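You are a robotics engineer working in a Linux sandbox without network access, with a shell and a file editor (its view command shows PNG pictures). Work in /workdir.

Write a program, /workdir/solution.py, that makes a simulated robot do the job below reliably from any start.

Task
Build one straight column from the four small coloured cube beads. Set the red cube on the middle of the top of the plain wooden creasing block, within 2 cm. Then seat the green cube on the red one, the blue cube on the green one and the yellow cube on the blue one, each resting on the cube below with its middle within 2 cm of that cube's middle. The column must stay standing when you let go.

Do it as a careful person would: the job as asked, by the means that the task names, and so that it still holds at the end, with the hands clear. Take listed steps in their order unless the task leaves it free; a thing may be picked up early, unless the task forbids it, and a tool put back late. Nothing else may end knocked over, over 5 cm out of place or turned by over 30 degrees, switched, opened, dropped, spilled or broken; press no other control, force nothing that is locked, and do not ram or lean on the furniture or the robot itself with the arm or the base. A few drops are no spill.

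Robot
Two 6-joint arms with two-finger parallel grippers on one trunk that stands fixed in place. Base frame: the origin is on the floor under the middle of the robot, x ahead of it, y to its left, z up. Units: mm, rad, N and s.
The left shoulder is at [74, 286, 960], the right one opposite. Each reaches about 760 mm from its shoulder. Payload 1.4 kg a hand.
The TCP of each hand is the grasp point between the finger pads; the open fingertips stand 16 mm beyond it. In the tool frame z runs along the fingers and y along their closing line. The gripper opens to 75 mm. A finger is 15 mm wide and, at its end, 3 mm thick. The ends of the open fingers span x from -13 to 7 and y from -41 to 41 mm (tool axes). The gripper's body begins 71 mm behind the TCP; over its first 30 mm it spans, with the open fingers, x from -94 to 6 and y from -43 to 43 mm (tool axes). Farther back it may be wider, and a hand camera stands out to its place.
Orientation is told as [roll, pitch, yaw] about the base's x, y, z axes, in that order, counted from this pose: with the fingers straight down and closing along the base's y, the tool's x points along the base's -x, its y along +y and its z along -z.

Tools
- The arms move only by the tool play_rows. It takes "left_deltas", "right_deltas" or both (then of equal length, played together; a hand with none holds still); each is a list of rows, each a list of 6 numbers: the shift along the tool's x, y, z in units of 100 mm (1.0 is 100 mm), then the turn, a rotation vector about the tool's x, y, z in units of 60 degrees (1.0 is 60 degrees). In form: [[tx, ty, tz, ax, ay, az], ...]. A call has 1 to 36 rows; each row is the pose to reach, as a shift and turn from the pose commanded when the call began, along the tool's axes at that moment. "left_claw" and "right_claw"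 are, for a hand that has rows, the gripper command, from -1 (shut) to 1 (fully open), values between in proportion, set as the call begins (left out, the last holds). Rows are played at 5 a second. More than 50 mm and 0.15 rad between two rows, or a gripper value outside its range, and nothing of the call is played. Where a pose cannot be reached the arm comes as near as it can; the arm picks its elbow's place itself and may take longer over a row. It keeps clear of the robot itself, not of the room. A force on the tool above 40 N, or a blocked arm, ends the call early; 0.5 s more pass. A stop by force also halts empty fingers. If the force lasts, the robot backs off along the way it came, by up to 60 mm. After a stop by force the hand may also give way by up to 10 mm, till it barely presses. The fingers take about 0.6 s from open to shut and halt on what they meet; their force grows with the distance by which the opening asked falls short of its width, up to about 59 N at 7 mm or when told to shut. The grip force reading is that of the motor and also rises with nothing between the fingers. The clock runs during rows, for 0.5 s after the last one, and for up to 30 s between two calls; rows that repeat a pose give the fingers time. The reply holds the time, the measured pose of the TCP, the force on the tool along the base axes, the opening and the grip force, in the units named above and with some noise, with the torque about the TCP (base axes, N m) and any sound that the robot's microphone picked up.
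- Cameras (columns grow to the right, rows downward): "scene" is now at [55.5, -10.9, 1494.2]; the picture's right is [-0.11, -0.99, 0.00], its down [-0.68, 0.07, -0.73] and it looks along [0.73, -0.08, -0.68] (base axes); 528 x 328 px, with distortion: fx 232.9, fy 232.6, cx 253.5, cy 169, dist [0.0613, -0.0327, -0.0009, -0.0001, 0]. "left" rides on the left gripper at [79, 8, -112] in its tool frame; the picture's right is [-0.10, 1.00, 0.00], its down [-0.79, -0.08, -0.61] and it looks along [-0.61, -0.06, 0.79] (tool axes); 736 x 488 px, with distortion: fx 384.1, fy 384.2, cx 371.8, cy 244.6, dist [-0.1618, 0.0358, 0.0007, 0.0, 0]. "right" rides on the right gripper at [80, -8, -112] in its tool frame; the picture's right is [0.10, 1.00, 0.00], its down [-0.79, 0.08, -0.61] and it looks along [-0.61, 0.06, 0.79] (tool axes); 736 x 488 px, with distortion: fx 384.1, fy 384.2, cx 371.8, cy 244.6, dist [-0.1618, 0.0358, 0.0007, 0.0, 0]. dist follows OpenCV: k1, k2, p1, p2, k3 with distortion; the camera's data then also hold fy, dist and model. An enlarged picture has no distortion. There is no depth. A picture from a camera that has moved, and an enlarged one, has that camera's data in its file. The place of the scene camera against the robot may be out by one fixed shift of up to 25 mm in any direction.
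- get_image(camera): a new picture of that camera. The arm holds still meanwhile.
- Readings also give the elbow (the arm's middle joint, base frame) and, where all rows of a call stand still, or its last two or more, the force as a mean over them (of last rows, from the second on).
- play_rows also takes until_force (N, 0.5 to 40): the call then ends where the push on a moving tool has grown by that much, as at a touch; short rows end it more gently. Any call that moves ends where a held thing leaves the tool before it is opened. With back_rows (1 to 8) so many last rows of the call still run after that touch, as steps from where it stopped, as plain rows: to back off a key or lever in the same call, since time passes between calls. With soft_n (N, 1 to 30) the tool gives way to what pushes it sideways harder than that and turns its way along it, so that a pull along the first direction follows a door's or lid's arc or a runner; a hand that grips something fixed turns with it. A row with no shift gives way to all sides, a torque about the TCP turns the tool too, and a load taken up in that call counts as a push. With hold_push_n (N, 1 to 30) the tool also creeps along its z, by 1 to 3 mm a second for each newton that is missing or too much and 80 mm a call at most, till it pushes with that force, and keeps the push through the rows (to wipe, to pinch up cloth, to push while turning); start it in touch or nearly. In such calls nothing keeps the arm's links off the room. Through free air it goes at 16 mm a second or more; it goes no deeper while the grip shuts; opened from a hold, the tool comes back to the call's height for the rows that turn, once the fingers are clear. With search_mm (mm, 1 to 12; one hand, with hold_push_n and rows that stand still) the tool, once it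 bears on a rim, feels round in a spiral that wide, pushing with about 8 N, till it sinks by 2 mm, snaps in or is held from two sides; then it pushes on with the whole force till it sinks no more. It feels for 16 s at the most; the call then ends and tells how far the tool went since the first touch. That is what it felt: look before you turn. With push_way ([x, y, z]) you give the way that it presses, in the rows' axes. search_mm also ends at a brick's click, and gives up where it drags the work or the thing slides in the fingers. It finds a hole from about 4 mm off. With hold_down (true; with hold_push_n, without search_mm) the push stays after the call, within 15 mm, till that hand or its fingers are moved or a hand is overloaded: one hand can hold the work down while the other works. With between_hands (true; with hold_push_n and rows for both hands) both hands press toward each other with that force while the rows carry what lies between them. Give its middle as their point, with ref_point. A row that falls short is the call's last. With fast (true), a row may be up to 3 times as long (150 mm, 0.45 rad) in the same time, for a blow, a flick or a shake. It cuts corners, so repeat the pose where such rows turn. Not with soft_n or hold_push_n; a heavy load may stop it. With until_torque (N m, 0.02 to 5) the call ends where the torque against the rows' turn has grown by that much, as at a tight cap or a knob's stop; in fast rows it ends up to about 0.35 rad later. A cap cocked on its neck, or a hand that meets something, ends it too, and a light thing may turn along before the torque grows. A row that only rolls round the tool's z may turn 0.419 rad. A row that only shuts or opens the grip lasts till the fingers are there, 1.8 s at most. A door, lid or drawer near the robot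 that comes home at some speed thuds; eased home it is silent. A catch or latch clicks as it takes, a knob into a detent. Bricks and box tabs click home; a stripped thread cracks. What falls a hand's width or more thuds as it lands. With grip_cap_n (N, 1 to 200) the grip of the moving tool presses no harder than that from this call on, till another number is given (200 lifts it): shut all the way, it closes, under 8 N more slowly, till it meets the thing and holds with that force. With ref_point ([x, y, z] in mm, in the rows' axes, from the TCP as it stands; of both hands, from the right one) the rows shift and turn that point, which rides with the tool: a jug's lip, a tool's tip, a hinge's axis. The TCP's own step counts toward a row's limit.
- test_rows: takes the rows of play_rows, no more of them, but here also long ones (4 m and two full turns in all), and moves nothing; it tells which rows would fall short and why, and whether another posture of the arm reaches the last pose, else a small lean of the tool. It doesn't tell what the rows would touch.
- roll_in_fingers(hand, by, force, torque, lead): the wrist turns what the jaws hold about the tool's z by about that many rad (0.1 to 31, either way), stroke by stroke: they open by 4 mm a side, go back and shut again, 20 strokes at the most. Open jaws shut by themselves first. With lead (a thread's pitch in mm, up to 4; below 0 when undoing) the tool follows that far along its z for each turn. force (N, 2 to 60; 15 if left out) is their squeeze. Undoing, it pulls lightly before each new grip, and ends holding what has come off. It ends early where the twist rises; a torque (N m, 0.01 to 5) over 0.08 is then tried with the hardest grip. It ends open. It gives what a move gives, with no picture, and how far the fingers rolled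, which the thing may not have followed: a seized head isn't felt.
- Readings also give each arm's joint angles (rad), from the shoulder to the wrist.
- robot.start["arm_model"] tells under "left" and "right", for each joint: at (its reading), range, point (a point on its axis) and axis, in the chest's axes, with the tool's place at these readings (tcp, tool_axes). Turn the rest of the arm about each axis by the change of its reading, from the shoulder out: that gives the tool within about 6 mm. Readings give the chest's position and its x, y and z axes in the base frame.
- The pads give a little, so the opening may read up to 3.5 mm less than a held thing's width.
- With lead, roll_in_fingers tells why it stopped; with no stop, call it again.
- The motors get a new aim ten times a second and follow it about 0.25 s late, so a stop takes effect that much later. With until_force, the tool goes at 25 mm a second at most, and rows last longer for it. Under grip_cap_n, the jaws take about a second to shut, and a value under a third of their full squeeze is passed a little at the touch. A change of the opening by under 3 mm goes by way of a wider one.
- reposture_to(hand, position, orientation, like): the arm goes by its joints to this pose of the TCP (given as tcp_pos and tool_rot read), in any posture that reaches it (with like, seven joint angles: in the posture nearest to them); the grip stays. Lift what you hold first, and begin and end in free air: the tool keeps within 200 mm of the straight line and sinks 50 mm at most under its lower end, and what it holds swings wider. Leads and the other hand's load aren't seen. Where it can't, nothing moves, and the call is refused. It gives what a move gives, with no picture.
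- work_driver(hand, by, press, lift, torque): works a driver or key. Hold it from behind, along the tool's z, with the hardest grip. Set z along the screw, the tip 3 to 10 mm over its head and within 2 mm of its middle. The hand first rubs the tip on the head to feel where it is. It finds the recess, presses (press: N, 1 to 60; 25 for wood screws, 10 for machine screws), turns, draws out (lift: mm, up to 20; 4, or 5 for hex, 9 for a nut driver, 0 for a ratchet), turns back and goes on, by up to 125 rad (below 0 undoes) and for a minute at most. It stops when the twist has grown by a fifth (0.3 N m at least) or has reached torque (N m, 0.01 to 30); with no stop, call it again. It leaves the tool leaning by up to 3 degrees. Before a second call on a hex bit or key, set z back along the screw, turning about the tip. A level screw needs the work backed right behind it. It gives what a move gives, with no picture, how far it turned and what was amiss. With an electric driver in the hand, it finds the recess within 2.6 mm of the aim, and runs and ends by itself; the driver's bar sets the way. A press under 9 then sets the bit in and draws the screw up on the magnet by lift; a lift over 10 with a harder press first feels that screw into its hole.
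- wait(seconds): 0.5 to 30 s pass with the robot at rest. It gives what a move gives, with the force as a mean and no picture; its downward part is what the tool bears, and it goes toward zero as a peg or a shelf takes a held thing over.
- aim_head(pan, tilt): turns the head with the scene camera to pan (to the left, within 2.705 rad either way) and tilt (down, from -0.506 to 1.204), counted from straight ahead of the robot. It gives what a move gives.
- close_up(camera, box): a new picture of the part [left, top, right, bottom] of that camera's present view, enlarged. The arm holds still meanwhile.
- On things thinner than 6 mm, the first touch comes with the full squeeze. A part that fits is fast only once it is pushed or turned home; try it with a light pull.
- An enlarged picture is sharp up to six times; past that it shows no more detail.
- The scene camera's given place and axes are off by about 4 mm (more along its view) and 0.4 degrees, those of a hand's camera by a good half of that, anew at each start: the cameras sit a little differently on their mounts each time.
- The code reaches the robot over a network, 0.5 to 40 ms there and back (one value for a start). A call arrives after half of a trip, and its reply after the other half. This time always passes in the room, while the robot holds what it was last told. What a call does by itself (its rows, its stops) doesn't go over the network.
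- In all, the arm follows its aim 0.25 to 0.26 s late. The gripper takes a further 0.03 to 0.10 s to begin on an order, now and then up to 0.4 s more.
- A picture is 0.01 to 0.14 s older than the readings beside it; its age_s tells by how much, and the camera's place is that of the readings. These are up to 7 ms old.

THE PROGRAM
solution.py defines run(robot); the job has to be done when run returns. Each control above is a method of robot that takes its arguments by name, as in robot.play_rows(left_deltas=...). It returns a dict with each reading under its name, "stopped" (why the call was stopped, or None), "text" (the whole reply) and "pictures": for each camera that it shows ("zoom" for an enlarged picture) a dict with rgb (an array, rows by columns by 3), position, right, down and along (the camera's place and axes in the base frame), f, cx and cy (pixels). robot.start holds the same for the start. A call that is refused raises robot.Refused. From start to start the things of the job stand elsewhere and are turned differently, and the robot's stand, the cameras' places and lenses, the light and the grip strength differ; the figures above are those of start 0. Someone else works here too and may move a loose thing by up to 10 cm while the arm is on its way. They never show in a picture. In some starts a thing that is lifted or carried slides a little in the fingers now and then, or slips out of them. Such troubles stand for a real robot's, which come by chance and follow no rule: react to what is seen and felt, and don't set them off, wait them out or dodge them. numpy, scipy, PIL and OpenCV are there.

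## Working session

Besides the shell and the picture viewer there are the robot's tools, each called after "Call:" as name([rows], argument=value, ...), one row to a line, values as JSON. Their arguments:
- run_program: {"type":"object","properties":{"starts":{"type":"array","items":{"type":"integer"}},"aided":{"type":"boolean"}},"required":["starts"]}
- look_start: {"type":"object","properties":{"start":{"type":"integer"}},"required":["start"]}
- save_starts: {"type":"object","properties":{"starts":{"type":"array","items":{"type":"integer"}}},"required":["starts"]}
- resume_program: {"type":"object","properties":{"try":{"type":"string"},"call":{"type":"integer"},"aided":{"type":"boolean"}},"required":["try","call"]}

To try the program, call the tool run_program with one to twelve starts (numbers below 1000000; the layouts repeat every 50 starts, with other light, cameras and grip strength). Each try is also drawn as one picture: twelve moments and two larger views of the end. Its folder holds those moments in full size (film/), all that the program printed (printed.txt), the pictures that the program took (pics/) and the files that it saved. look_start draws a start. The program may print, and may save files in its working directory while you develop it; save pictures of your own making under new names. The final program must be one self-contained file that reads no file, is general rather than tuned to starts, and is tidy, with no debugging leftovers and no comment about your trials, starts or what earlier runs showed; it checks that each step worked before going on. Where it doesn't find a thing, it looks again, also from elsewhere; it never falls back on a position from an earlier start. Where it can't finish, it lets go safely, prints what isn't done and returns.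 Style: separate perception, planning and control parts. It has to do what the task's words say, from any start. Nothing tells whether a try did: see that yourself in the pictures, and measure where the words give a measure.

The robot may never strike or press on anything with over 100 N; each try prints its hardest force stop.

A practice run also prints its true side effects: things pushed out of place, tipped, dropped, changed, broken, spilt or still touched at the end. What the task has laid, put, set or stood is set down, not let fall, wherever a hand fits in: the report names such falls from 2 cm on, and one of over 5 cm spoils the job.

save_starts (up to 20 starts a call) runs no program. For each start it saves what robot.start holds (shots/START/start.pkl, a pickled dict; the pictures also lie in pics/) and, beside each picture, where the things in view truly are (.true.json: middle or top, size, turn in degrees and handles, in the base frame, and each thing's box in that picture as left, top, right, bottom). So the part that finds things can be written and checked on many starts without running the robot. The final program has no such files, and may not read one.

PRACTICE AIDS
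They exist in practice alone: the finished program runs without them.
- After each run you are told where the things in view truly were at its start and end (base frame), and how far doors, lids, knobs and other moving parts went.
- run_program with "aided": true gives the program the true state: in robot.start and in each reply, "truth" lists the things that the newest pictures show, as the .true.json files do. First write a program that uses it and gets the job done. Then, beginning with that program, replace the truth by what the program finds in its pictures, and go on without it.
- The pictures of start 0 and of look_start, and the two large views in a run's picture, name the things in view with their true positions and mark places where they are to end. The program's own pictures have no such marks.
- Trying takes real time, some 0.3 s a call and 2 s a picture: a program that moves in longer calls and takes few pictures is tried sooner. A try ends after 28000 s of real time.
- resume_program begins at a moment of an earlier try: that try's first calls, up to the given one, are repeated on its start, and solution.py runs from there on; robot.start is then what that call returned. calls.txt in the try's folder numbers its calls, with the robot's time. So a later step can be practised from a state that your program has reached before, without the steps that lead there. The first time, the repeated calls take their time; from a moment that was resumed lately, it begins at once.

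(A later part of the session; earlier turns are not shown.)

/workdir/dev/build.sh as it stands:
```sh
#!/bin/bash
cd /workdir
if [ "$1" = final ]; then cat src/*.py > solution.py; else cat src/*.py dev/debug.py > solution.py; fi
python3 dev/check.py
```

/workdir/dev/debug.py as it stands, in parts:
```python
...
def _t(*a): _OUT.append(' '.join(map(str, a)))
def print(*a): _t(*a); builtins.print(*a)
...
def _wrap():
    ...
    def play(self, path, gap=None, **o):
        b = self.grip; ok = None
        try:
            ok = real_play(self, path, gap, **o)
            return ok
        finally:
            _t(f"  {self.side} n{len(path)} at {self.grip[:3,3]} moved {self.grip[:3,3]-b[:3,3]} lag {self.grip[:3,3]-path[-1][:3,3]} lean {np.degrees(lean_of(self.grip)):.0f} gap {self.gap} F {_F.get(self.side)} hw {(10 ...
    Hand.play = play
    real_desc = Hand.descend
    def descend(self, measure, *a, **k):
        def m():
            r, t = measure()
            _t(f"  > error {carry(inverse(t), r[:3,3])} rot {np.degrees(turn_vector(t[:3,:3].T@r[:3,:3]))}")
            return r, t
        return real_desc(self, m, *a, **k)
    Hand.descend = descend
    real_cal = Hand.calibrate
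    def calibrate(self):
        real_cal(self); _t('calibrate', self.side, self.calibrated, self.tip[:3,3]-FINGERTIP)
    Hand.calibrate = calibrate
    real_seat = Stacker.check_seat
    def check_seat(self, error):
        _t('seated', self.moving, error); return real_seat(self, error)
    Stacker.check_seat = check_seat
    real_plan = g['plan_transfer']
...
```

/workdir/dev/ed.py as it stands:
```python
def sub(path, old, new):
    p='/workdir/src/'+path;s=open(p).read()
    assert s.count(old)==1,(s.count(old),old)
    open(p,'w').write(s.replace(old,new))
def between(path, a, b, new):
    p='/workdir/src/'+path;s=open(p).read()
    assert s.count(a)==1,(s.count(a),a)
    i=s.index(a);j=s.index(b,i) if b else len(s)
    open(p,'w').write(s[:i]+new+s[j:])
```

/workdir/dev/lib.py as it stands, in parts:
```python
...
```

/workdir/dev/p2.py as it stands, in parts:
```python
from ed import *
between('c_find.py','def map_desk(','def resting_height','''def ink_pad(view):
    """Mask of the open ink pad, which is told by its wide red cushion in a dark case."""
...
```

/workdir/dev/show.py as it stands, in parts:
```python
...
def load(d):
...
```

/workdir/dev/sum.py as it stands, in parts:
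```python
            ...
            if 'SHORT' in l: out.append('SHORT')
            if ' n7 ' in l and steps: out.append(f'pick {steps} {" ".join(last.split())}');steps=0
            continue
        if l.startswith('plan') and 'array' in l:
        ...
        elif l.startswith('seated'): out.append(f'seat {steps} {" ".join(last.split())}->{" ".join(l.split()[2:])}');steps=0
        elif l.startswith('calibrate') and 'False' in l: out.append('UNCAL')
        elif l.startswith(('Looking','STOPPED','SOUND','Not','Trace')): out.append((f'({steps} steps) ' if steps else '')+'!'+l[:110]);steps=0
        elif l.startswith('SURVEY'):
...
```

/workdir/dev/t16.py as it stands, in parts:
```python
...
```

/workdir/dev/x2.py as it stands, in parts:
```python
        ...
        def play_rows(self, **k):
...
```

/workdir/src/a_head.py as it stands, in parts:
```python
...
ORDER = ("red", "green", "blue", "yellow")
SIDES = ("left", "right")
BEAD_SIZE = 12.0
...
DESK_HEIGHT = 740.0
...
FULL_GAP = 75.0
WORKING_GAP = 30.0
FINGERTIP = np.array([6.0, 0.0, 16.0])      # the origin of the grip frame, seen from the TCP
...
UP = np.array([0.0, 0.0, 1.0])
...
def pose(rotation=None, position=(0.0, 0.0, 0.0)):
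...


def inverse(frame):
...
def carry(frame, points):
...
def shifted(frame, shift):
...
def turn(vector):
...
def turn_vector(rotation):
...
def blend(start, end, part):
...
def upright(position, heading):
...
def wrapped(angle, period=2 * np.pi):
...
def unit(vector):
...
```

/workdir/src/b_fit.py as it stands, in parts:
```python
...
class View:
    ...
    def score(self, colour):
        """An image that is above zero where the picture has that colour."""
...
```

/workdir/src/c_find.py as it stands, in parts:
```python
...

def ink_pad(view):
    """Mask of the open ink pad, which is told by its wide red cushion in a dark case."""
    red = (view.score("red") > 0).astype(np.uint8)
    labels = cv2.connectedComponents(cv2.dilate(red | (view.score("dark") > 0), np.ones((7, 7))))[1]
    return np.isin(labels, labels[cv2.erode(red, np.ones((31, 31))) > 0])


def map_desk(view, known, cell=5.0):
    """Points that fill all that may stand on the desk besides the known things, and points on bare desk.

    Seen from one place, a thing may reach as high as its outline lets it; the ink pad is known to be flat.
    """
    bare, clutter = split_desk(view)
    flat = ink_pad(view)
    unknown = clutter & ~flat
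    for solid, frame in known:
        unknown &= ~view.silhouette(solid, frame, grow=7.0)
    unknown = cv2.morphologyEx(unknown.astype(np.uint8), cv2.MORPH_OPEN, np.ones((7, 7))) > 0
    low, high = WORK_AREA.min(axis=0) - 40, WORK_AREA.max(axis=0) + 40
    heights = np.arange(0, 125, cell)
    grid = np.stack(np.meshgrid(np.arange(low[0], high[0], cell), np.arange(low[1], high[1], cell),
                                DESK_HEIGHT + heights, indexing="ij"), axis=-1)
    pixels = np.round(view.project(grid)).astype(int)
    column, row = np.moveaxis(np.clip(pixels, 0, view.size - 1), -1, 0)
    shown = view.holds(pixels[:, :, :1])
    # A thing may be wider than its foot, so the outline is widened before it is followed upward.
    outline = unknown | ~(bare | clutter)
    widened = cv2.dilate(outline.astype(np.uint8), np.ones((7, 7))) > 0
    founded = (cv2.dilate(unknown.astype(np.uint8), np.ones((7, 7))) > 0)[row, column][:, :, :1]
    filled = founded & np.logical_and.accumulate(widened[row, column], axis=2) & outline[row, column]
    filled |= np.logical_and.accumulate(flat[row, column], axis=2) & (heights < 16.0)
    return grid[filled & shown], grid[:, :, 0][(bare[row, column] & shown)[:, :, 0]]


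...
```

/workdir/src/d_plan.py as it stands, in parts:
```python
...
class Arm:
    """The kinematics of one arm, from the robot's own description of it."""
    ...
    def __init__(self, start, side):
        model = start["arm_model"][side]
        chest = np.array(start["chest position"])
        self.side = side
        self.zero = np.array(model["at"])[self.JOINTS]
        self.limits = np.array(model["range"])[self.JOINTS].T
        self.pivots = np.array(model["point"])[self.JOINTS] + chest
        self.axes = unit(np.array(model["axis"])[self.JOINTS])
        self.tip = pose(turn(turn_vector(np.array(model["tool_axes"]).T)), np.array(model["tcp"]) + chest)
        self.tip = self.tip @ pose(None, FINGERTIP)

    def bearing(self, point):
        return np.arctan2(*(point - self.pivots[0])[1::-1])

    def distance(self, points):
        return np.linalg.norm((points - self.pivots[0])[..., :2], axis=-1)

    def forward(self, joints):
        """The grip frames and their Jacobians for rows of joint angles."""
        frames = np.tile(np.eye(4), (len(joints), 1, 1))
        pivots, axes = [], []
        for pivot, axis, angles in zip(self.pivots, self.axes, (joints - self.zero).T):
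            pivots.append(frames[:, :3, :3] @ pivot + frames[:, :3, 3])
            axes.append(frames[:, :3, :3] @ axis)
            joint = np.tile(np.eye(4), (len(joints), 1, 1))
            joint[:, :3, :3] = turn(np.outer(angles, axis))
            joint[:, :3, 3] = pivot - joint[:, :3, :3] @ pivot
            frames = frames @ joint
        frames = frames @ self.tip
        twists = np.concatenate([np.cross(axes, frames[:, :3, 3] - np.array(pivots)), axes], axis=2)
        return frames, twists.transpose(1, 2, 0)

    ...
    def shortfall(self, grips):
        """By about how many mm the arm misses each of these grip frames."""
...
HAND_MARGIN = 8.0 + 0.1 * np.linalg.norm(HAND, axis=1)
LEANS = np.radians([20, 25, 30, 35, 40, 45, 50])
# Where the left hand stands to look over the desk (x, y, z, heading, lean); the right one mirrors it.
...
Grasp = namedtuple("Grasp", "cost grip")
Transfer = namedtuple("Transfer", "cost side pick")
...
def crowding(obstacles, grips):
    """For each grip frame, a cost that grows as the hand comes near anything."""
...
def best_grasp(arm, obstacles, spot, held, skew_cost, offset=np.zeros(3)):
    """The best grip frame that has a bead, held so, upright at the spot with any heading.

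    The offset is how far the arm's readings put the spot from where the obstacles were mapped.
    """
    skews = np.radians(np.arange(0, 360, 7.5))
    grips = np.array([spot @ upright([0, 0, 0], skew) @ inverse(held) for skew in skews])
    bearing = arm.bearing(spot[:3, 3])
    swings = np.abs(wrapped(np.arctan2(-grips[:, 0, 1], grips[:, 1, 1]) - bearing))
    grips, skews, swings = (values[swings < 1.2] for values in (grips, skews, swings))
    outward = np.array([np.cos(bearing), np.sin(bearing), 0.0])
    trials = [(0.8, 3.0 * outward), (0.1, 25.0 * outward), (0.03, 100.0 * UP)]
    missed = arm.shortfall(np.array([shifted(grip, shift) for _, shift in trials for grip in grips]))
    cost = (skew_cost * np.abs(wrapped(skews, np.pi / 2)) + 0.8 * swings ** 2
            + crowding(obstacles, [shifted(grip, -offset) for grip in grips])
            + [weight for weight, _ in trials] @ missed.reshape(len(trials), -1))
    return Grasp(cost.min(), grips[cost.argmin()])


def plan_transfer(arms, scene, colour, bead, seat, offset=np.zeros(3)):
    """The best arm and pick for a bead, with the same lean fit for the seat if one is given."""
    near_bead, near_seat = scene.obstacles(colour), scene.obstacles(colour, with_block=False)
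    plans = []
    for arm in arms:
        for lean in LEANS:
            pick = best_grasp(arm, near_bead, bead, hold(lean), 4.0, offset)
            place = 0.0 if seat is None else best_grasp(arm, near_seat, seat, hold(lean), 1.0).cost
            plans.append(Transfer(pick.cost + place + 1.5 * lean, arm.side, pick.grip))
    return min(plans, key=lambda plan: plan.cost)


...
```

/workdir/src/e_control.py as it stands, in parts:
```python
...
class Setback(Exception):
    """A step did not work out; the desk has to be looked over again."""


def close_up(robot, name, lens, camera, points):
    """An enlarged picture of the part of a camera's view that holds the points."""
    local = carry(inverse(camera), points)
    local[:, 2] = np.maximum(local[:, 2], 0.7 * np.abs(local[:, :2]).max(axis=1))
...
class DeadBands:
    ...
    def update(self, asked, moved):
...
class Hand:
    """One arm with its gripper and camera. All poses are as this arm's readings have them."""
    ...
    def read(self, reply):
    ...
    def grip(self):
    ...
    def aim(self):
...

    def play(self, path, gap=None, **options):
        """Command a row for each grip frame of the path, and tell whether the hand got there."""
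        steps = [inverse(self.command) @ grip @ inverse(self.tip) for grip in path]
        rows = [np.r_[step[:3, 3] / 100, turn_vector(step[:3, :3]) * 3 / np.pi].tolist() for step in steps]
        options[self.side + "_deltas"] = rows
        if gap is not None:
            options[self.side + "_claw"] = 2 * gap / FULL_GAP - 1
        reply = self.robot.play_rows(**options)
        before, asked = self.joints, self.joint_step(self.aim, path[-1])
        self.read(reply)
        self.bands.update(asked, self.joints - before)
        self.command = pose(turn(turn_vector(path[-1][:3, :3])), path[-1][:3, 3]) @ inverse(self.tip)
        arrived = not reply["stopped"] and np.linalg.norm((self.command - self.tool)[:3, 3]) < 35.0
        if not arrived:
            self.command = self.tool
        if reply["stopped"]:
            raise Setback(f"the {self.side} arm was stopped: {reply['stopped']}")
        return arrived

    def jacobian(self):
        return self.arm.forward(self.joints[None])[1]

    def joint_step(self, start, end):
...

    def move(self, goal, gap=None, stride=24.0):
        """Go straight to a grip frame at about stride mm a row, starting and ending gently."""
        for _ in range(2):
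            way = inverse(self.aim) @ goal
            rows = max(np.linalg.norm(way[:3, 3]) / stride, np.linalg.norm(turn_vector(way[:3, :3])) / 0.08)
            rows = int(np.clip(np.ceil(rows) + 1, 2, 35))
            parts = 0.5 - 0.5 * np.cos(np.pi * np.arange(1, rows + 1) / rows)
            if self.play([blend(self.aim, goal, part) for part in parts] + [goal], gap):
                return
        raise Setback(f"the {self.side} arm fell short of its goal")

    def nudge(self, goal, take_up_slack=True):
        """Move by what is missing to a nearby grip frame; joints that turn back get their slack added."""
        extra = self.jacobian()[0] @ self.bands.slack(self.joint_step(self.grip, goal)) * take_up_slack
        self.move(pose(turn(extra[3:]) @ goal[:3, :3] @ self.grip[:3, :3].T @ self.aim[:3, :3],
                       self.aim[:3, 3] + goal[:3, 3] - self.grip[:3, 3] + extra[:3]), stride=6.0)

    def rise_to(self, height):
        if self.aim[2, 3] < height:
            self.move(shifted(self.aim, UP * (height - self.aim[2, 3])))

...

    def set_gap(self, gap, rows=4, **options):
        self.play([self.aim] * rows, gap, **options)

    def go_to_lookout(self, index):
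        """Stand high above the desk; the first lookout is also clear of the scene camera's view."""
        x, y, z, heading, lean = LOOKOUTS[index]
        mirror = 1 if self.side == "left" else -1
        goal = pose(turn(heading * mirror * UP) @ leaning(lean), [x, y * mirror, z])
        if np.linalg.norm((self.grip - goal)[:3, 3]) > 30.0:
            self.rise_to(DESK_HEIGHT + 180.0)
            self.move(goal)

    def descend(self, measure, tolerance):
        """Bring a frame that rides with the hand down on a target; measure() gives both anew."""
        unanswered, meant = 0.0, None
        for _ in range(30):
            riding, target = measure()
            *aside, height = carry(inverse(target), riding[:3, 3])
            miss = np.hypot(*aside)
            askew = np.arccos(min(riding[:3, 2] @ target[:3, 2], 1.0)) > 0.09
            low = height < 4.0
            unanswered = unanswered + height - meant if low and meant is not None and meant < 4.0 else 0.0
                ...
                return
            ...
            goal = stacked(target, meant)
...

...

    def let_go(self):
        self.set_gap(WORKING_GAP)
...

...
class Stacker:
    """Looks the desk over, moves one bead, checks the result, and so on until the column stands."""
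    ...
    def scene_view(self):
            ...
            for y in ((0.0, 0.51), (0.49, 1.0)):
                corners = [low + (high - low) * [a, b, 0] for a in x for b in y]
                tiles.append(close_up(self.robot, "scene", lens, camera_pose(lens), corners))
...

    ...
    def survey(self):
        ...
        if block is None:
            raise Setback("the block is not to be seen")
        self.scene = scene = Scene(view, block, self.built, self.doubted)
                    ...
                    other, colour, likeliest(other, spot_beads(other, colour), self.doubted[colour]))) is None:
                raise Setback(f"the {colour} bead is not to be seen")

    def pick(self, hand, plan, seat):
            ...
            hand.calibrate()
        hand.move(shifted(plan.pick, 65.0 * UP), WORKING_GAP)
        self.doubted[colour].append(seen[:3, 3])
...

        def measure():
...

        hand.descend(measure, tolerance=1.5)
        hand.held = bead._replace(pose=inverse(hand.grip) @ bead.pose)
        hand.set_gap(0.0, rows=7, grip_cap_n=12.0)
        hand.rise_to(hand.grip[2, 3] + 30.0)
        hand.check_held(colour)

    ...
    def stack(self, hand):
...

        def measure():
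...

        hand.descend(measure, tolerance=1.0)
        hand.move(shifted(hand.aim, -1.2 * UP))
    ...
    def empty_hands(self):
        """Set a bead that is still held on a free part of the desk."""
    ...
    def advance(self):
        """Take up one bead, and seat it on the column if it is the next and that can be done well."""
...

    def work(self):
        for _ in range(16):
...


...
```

View /workdir/dev/v.png

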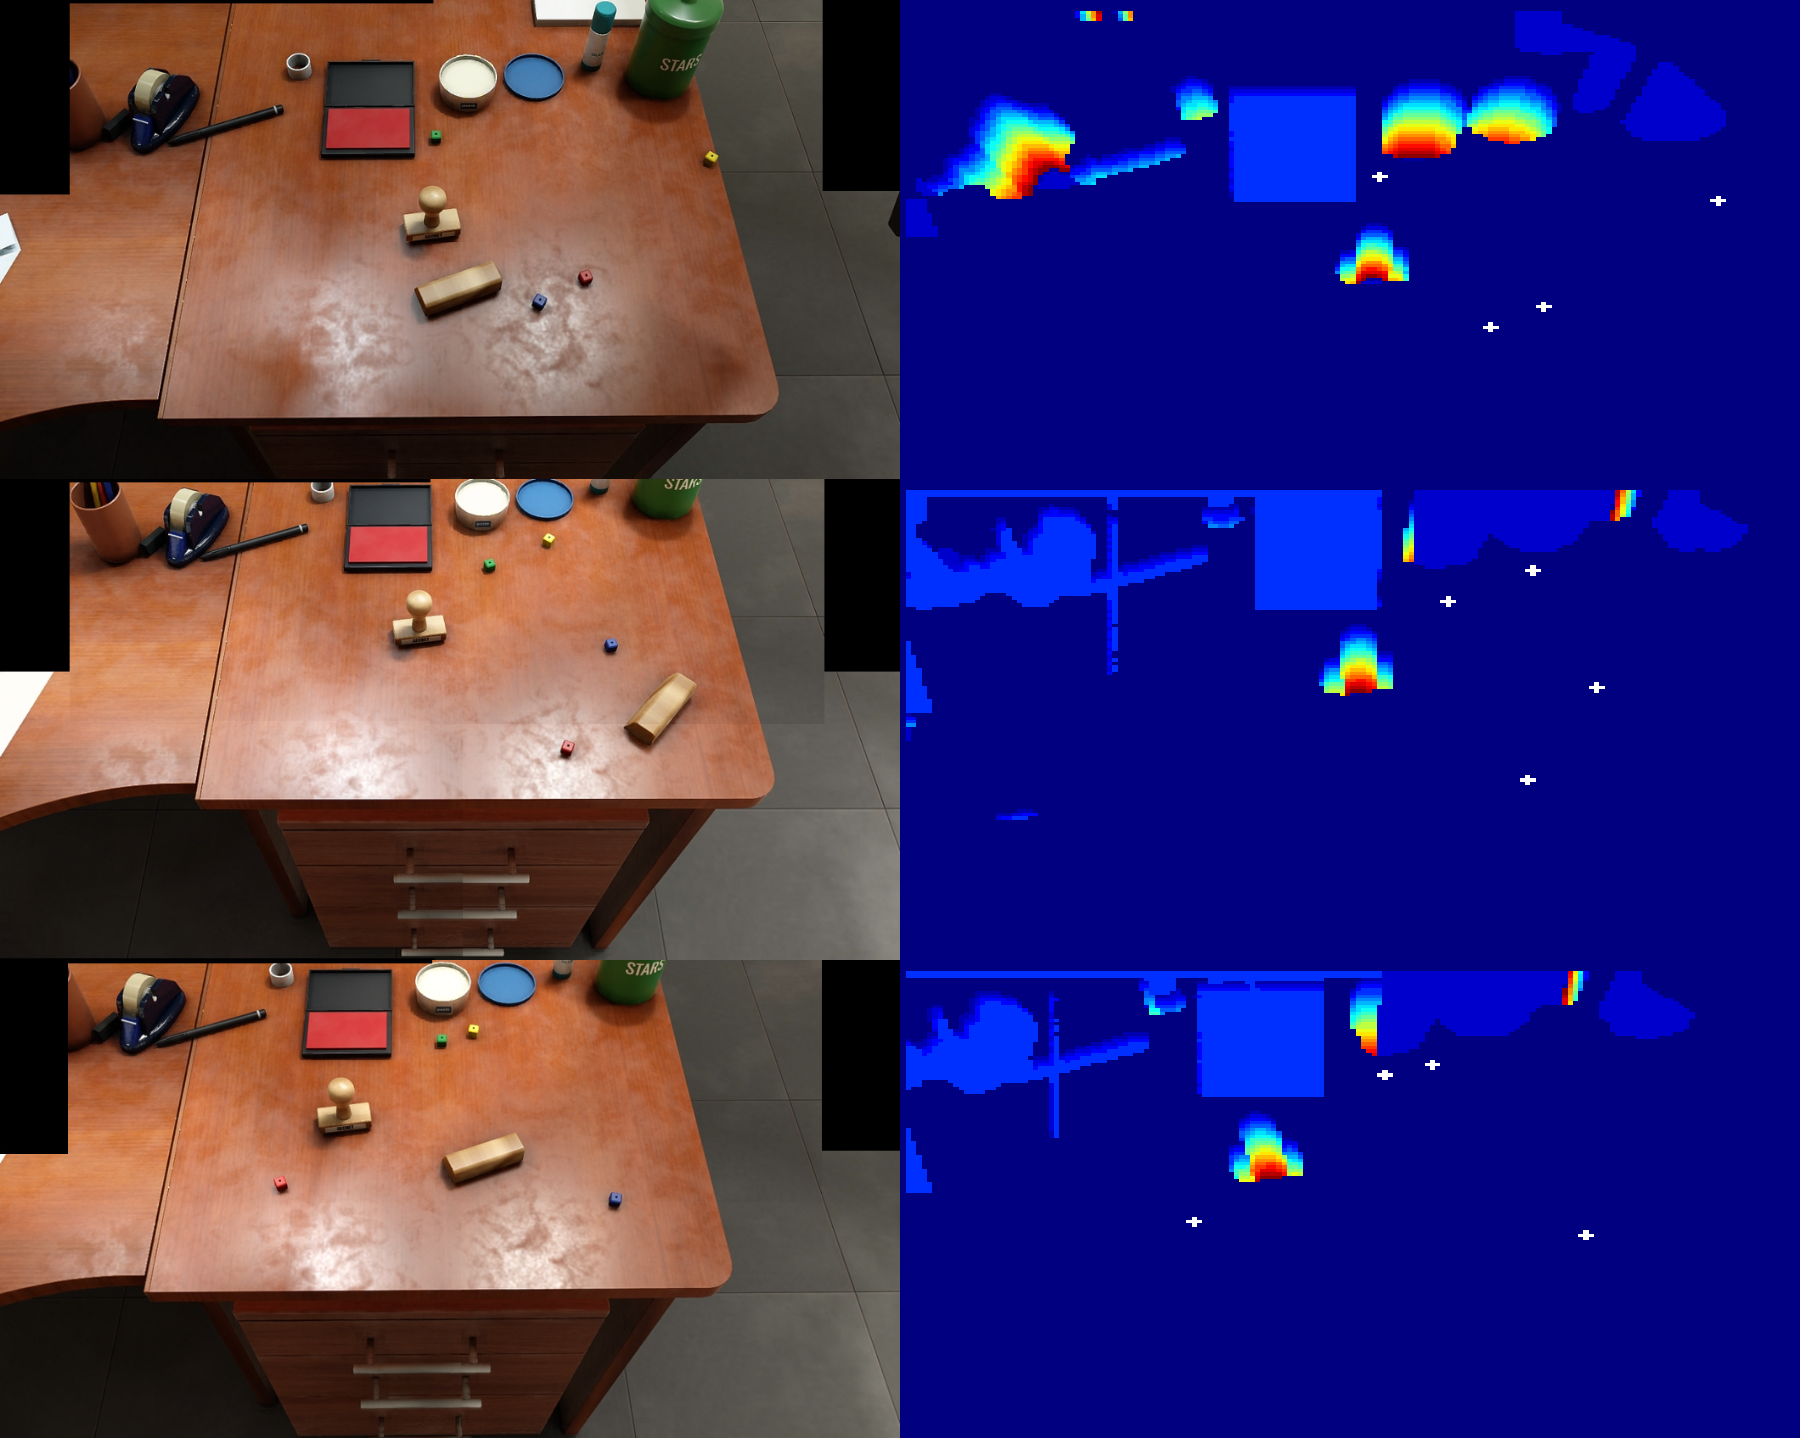

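```bash
cd /workdir && cat > dev/p3.py <<'E'
from ed import *
between('c_find.py','def ink_pad(','def map_desk','''def ink_pad(view):
    """Mask of the open ink pad, which is told by its wide red cushion in a dark case."""
    wide = np.ones((31, 31))
    red = (view.score("red") > 0).astype(np.uint8)
    case = cv2.morphologyEx(cv2.dilate(red | (view.score("dark") > 0), np.ones((9, 9))), cv2.MORPH_OPEN, wide)
    labels = cv2.connectedComponents(case)[1]
    return np.isin(labels, labels[cv2.erode(red, wide) > 0])


''')
sub('e_control.py','corners = [low + (high - low) * [a, b, 0] for a in x for b in y]','corners = [low + (high - low) * [a, b, 0] + z * UP for a in x for b in y for z in (0, 70)]')

# ---- reach
sub('d_plan.py','''        self.tip = self.tip @ pose(None, FINGERTIP)
''','''        self.tip = self.tip @ pose(None, FINGERTIP)
        shoulder, elbow, wrist, swivel, roll = self.pivots[1:]
        crossing = roll + self.axes[5] * ((swivel - roll) @ self.axes[5])
        self.crossing = carry(inverse(self.tip), crossing)      # where the last two axes meet
        self.last_link = np.linalg.norm(crossing - wrist)
        self.length = np.linalg.norm(elbow - shoulder) + np.linalg.norm(wrist - elbow)
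        self.shoulder = np.array([self.distance(shoulder), shoulder[2] - self.pivots[0, 2]])
''')
sub('d_plan.py','''    def forward(self, joints):''','''    def wrist(self, grip):
        """How far out and up from the shoulder the wrist is for a grip frame, and the way outward."""
        crossing = carry(grip, self.crossing) - self.pivots[0]
        plane = np.array([unit(crossing * [1, 1, 0]), UP])
        return plane @ crossing - self.last_link * unit(plane @ grip[:3, 2]) - self.shoulder, plane[0]

    def spare_reach(self, grip):
        return self.length - np.linalg.norm(self.wrist(grip)[0])

    def elbow_bend(self, grip):
        return 2 * np.arccos(min(1 - self.spare_reach(grip) / self.length, 1.0))

    def drawn_in(self, grip, spare):
        """The grip frame, brought nearer if need be, so that the arm keeps that many mm of reach spare."""
        (out, up), outward = self.wrist(grip)
        return shifted(grip, min(np.sqrt((self.length - spare) ** 2 - up ** 2) - out, 0.0) * outward)

    def forward(self, joints):''')
sub('d_plan.py','LEANS = np.radians([20, 25, 30, 35, 40, 45, 50])','LEANS = np.radians([20, 25, 30, 35, 40, 45, 49, 52.5])')
between('d_plan.py','    outward = np.array([np.cos(bearing), np.sin(bearing), 0.0])','    return Grasp(','''    spare = np.array([arm.spare_reach(grip) for grip in grips])
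    cost = (skew_cost * np.abs(wrapped(skews, np.pi / 2)) + 0.8 * swings ** 2
            + crowding(obstacles, [shifted(grip, -offset) for grip in grips])
            + 0.8 * arm.shortfall(grips) + 0.3 * np.maximum(12.0 - spare, 0) + 0.05 * np.maximum(40.0 - spare, 0))
''')
sub('d_plan.py','''            plans.append(Transfer(pick.cost + place + 1.5 * lean, arm.side, pick.grip))''',
'''            awkward = 1.5 * lean + 8.0 * max(lean - LEANS[-2], 0.0)
            plans.append(Transfer(pick.cost + place + awkward, arm.side, arm.drawn_in(pick.grip, 7.0)))''')

between('e_control.py','    def play(self, path, gap=None, **options):','    def jacobian(self):','''    def play(self, path, gap=None, **options):
        """Command a row for each grip frame of the path; returns why the arm was stopped, if it was."""
        steps = [inverse(self.command) @ grip @ inverse(self.tip) for grip in path]
        rows = [np.r_[step[:3, 3] / 100, turn_vector(step[:3, :3]) * 3 / np.pi].tolist() for step in steps]
        options[self.side + "_deltas"] = rows
        if gap is not None:
            options[self.side + "_claw"] = 2 * gap / FULL_GAP - 1
        reply = self.robot.play_rows(**options)
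        before, asked = self.joints, self.joint_step(self.aim, path[-1])
        self.read(reply)
        self.bands.update(asked, self.joints - before)
        self.command = pose(turn(turn_vector(path[-1][:3, :3])), path[-1][:3, 3]) @ inverse(self.tip)
        if reply["stopped"]:
            self.command = self.tool
        return reply["stopped"]

''')
between('e_control.py','    def move(self, goal, gap=None, stride=24.0):','    def nudge(','''    def move(self, goal, gap=None, stride=24.0, spare=3.0):
        """Go straight to a grip frame at about stride mm a row, starting and ending gently.

        A nearly stretched arm sways, so there it goes slower and is given time to settle.
        """
        goal = self.arm.drawn_in(goal, spare)
        for _ in range(2):
            way = inverse(self.aim) @ goal
            bends = [self.arm.elbow_bend(grip) for grip in (self.aim, goal)]
            rows = max(np.linalg.norm(way[:3, 3]) / stride, np.linalg.norm(turn_vector(way[:3, :3])) / 0.08,
                       abs(bends[1] - bends[0]) / (0.06 * min(bends) + 0.03))
            rest = 1 if bends[1] > 0.75 else 5
            rows = int(np.clip(np.ceil(rows) + 1, 2, 36 - rest))
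            parts = 0.5 - 0.5 * np.cos(np.pi * np.arange(1, rows + 1) / rows)
            stopped = self.play([blend(self.aim, goal, part) for part in parts] + [goal] * rest, gap)
            if stopped:
                raise Setback(f"the {self.side} arm was stopped: {stopped}")
            if np.linalg.norm((self.aim - self.grip)[:3, 3]) < 40.0:
                return
            self.command = self.tool
        raise Setback(f"the {self.side} arm fell short of its goal")

''')
between('e_control.py','    def rise_to(self, height):','    def set_gap(','''    def rise_to(self, height, spare=3.0):
        if self.aim[2, 3] < height:
            self.move(shifted(self.aim, UP * (height - self.aim[2, 3])), spare=spare)

    def travel(self, goal, height, gap=None):
        """Go up to that height and over to above the goal."""
        self.rise_to(height, spare=25.0)
        self.move(shifted(goal, UP * (height - goal[2, 3])), gap, spare=25.0)

''')
sub('e_control.py','''            self.rise_to(DESK_HEIGHT + 180.0)
''','''            self.rise_to(DESK_HEIGHT + 180.0, spare=25.0)
''')
sub('e_control.py','hand.move(shifted(plan.pick, 65.0 * UP), WORKING_GAP)','hand.move(shifted(plan.pick, 65.0 * UP), WORKING_GAP, spare=15.0)')
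sub('e_control.py','''        for _ in range(30):
            riding, target = measure()''','''        for _ in range(30):
            tolerance += 0.03
            riding, target = measure()''')
sub('e_control.py','hand.descend(measure, tolerance=1.0)','hand.descend(measure, tolerance=0.85 if scene.column else 1.3)')
sub('e_control.py','hand.descend(measure, tolerance=1.5)','hand.descend(measure, tolerance=1.4)')
E
python3 dev/p3.py; sed -i 's/H.T\*2.2/H.T*2/' dev/t16.py; rm -f dev/v.png; python3 dev/t16.py 014_start0 014_start22; cat > dev/t17.py <<'E'
from lib import *
st=pickle.load(open('/workdir/shots/0/start.pkl','rb'))
for side in SIDES:
    a=Arm(st,side);print(a.crossing,a.last_link,a.length,a.shoulder)
    rng=np.random.default_rng(0)
    j=np.array([[0.2,1.2,e,0.3,1.57+rng.normal()*.4,rng.normal()*.5] for e in (0.24,0.3,0.5,0.9,1.5)])
    f,_=a.forward(j)
    print([(round(a.spare_reach(g),1),round(a.elbow_bend(g),3),round(a.spare_reach(a.drawn_in(g,25)),1)) for g in f])
E
python3 dev/t17.py
```

```text
[ -50.06    0.02 -182.28] 74.03729735452647 516.3138799760229 [20.01 40.9 ]
[(np.float64(0.0), np.float64(0.009), np.float64(25.0)), (np.float64(0.2), np.float64(0.06), np.float64(25.0)), (np.float64(4.4), np.float64(0.26), np.float64(25.0)), (np.float64(27.8), np.float64(0.66), np.float64(27.8)), (np.float64(99.1), np.float64(1.26), np.float64(99.1))]
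[ -49.99   -0.   -182.24] 74.00702569267555 516.2026608247049 [20.04 40.9 ]
[(np.float64(-0.0), np.float64(0.0), np.float64(25.0)), (np.float64(0.2), np.float64(0.058), np.float64(25.0)), (np.float64(4.3), np.float64(0.26), np.float64(25.0)), (np.float64(27.8), np.float64(0.66), np.float64(27.8)), (np.float64(99.0), np.float64(1.26), np.float64(99.0))]
```

View /workdir/dev/v.png

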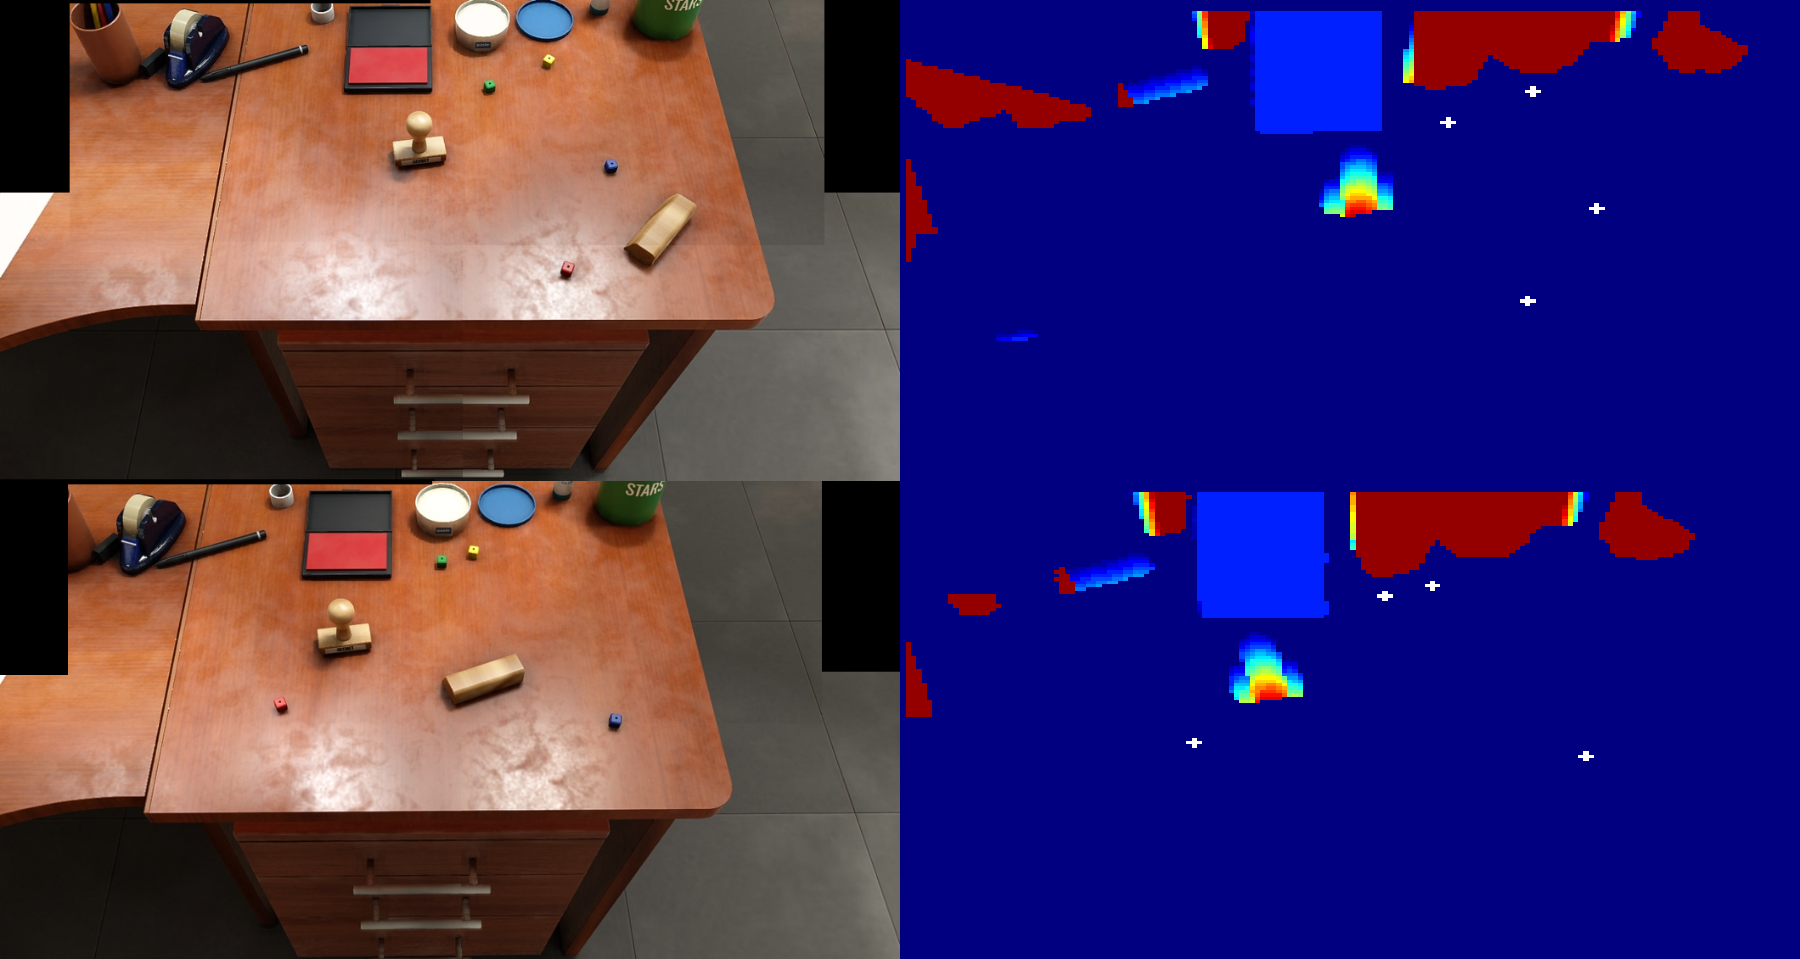

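```bash
cd /workdir && cat > dev/p4.py <<'E'
from ed import *
sub('e_control.py','''    """A step did not work out; the desk has to be looked over again."""
''','''    """A step did not work out; the desk has to be looked over again."""


class Missing(Setback):
    """A thing of the job is in the view of no camera."""
''')
sub('e_control.py','raise Setback("the block is not to be seen")','raise Missing("the block is not to be seen")')
sub('e_control.py','raise Setback(f"the {colour} bead is not to be seen")','raise Missing(f"the {colour} bead is not to be seen")')
sub('e_control.py','''    def let_go(self):''','''    def take_up(self, bead):
        """Shut the fingers on a bead, which as a rule turns it flat against them, and lift it."""
        held = inverse(self.grip) @ bead.pose
        self.held = bead._replace(pose=held)
        self.set_gap(0.0, rows=7, grip_cap_n=12.0)
        self.rise_to(self.grip[2, 3] + 30.0)
        if self.gap < BEAD_SIZE + 0.8:
            held = held @ upright([0, 0, 0], wrapped(np.arctan2(held[1, 1], held[1, 0]), np.pi / 2))
        self.held = bead._replace(pose=shifted(held, [0.0, -held[1, 3], 0.0]))

    def let_go(self):''')
sub('e_control.py','''        hand.held = bead._replace(pose=inverse(hand.grip) @ bead.pose)
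        hand.set_gap(0.0, rows=7, grip_cap_n=12.0)
        hand.rise_to(hand.grip[2, 3] + 30.0)
''','''        hand.take_up(bead)
''')
between('e_control.py','    def work(self):',None,'''    def work(self, attempts=24):
        """Tell whether the whole column was seen to stand; the last rounds only clear the hands."""
        searches = 0
        for attempt in range(attempts + 3):
            try:
                self.empty_hands()
                self.survey()
                if self.built == len(ORDER) or attempt >= attempts:
                    return self.built == len(ORDER)
                self.advance()
            except (Setback, self.robot.Refused) as setback:
                searches += isinstance(setback, Missing)
                print(f"Setback: {setback}.")
                if searches == 3:
                    break
        return False


def run(robot):
    stacker = Stacker(robot)
    if stacker.work():
        print("The column of four beads stands on the block.")
    elif stacker.built < len(ORDER):
        print("Not done: the column lacks", ", ".join(ORDER[stacker.built:]))
    else:
        print("Not done: the last check of the column.")
''')
E
python3 dev/p4.py && python3 - <<'E'
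p='/workdir/dev/debug.py';s=open(p).read()
s=s.replace("b = self.grip; ok = None","b = self.grip; ok = 'EXC'").replace("{'' if ok else 'SHORT'}","sp {self.arm.spare_reach(self.aim):.0f} {'SHORT' if ok or np.linalg.norm(self.grip[:3,3]-path[-1][:3,3])>30 else ''}")
s=s.replace("    real_cal = Hand.calibrate","""    real_take = Hand.take_up
    def take_up(self, bead):
        _t('take'); real_take(self, bead); _t('taken', self.gap)
    Hand.take_up = take_up
    real_cal = Hand.calibrate""")
open(p,'w').write(s)
p='/workdir/dev/sum.py';s=open(p).read()
s=s.replace("""            if ' n7 ' in l and steps: out.append(f'pick {steps} {" ".join(last.split())}');steps=0\n""","")
s=s.replace("        elif l.startswith('calibrate')","""        elif l=='take': out.append(f'pick {steps} {" ".join(last.split())}');steps=0
        elif l.startswith('taken'): out[-1]+=' g'+l.split()[1]
        elif l.startswith('calibrate')""").replace("'Looking'","'Setback'")
open(p,'w').write(s)
E
dev/build.sh
```

```text
unused: ['time']
```

Call:
run_program(starts=[0,22,7])

```text
start 0: the program ran to its end; ended at 324 s after 284 calls; force stops 0; side effects: none; picture: runs/017_start0/film.png
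truly, at the start (base frame, mm): bead middle [416.0, -156.0, 746.0], turned -24.0 degrees; creasing block middle [464.0, -261.0, 752.0], turned 138.0 degrees; bead middle [673.0, -86.0, 746.0], turned -69.0 degrees; bead middle [550.0, -220.0, 746.0], turned 102.0 degrees; bead middle [715.0, -163.0, 746.0], turned -126.0 degrees; rubber stamp middle [570.0, 1.0, 777.0], turned -82.0 degrees
truly, at the end (base frame, mm): bead middle [462.0, -264.0, 770.0], turned -35.0 degrees; creasing block middle [464.0, -261.0, 752.0], turned 138.0 degrees; bead middle [462.0, -264.0, 782.0], turned -125.0 degrees; bead middle [462.0, -265.0, 794.0], turned 55.0 degrees; bead middle [463.0, -265.0, 806.0], turned 145.0 degrees; folded note middle [471.0, 530.0, 744.0]; pencil middle [729.0, 389.0, 827.0], turned -89.0 degrees; colored pencil middle [729.0, 373.0, 827.0], turned -91.0 degrees; colored pencil middle [729.0, 381.0, 826.0], turned -90.0 degrees; pencil pot middle [711.0, 381.0, 788.0], turned -90.0 degrees
truly, parts that move: top desk pedestal drawer slides from 0 (shut) to 325 (open) mm: 0 at the start, 0 to 0 on the way, 0 at the end; ink pad lid turns from 0 (shut) to 178 (open) degrees: 178 at the start, 178 to 178 on the way, 178 at the end; middle desk pedestal drawer slides from 0 (shut) to 325 (open) mm: 0 at the start, 0 to 0 on the way, 0 at the end
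Setback: the yellow bead has turned in the fingers.
The column of four beads stands on the block.

start 22: the program ran to its end; ended at 279 s after 260 calls; force stops 0; side effects: none; picture: runs/017_start22/film.png
truly, at the start (base frame, mm): bead middle [484.0, 154.0, 746.0], turned -156.0 degrees; creasing block middle [516.0, -68.0, 752.0], turned 111.0 degrees; bead middle [691.0, -27.0, 746.0], turned 179.0 degrees; bead middle [461.0, -208.0, 746.0], turned 168.0 degrees; bead middle [707.0, -67.0, 746.0], turned 167.0 degrees; folded note middle [471.0, 580.0, 744.0]; rubber stamp middle [570.0, 88.0, 777.0], turned -82.0 degrees; sticker tin lid middle [795.0, -272.0, 868.0], turned -80.0 degrees; sticker tin middle [795.0, -272.0, 800.0], turned -80.0 degrees; glue stick cap middle [815.0, -190.0, 822.0], turned -80.0 degrees; glue stick middle [815.0, -190.0, 785.0], turned -80.0 degrees; paste tub lid middle [792.0, -115.0, 743.0], turned -90.0 degrees
truly, at the end (base frame, mm): bead middle [515.0, -70.0, 770.0], turned -159.0 degrees; creasing block middle [516.0, -68.0, 752.0], turned 111.0 degrees; bead middle [516.0, -72.0, 782.0], turned -176.0 degrees; bead middle [517.0, -71.0, 794.0], turned -170.0 degrees; bead middle [517.0, -71.0, 806.0], turned -169.0 degrees; folded note middle [471.0, 580.0, 744.0]; colored pencil middle [729.0, 423.0, 827.0], turned -91.0 degrees; colored pencil middle [729.0, 431.0, 826.0], turned -90.0 degrees; pencil middle [729.0, 439.0, 827.0], turned -89.0 degrees; pencil pot middle [711.0, 431.0, 788.0], turned -90.0 degrees
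truly, parts that move: ink pad lid turns from 0 (shut) to 178 (open) degrees: 178 at the start, 178 to 178 on the way, 178 at the end; top desk pedestal drawer slides from 0 (shut) to 325 (open) mm: 0 at the start, 0 to 0 on the way, 0 at the end
The column of four beads stands on the block.

start 7: the program ran to its end; ended at 257 s after 250 calls; force stops 0; side effects: none; picture: runs/017_start7/film.png
truly, at the start (base frame, mm): bead middle [431.0, -6.0, 746.0], turned -139.0 degrees; creasing block middle [422.0, -162.0, 752.0], turned -108.0 degrees; bead middle [545.0, -107.0, 746.0], turned -116.0 degrees; bead middle [527.0, -231.0, 746.0], turned 40.0 degrees; bead middle [646.0, -15.0, 746.0], turned -121.0 degrees; folded note middle [471.0, 630.0, 744.0]; pencil pot middle [711.0, 481.0, 788.0], turned -90.0 degrees; colored pencil middle [729.0, 473.0, 827.0], turned -91.0 degrees; colored pencil middle [729.0, 481.0, 826.0], turned -90.0 degrees; pencil middle [729.0, 489.0, 827.0], turned -89.0 degrees; eraser middle [713.0, 437.0, 749.0], turned -34.0 degrees; pen cap middle [696.0, 359.0, 745.0], turned -158.0 degrees; tape roll middle [729.0, 390.0, 783.0], turned -20.0 degrees; tape spool middle [733.0, 389.0, 784.0], turned -20.0 degrees; tape dispenser middle [732.0, 388.0, 768.0], turned -20.0 degrees; rubber stamp middle [570.0, 50.0, 777.0], turned -82.0 degrees
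truly, at the end (base frame, mm): bead middle [427.0, -164.0, 770.0], turned 162.0 degrees; creasing block middle [422.0, -162.0, 752.0], turned -108.0 degrees; bead middle [428.0, -164.0, 782.0], turned 161.0 degrees; bead middle [427.0, -164.0, 794.0], turned -18.0 degrees; bead middle [428.0, -164.0, 806.0], turned 163.0 degrees; folded note middle [471.0, 630.0, 744.0]; colored pencil middle [729.0, 473.0, 827.0], turned -91.0 degrees; colored pencil middle [729.0, 481.0, 826.0], turned -90.0 degrees; pencil middle [729.0, 489.0, 827.0], turned -89.0 degrees; pencil pot middle [711.0, 481.0, 788.0], turned -90.0 degrees; pen cap middle [696.0, 359.0, 745.0], turned -158.0 degrees
truly, parts that move: top desk pedestal drawer slides from 0 (shut) to 325 (open) mm: 0 at the start, 0 to 0 on the way, 0 at the end; ink pad lid turns from 0 (shut) to 178 (open) degrees: 178 at the start, 178 to 178 on the way, 178 at the end; middle desk pedestal drawer slides from 0 (shut) to 325 (open) mm: 0 at the start, 0 to 0 on the way, 0 at the end
The column of four beads stands on the block.
```

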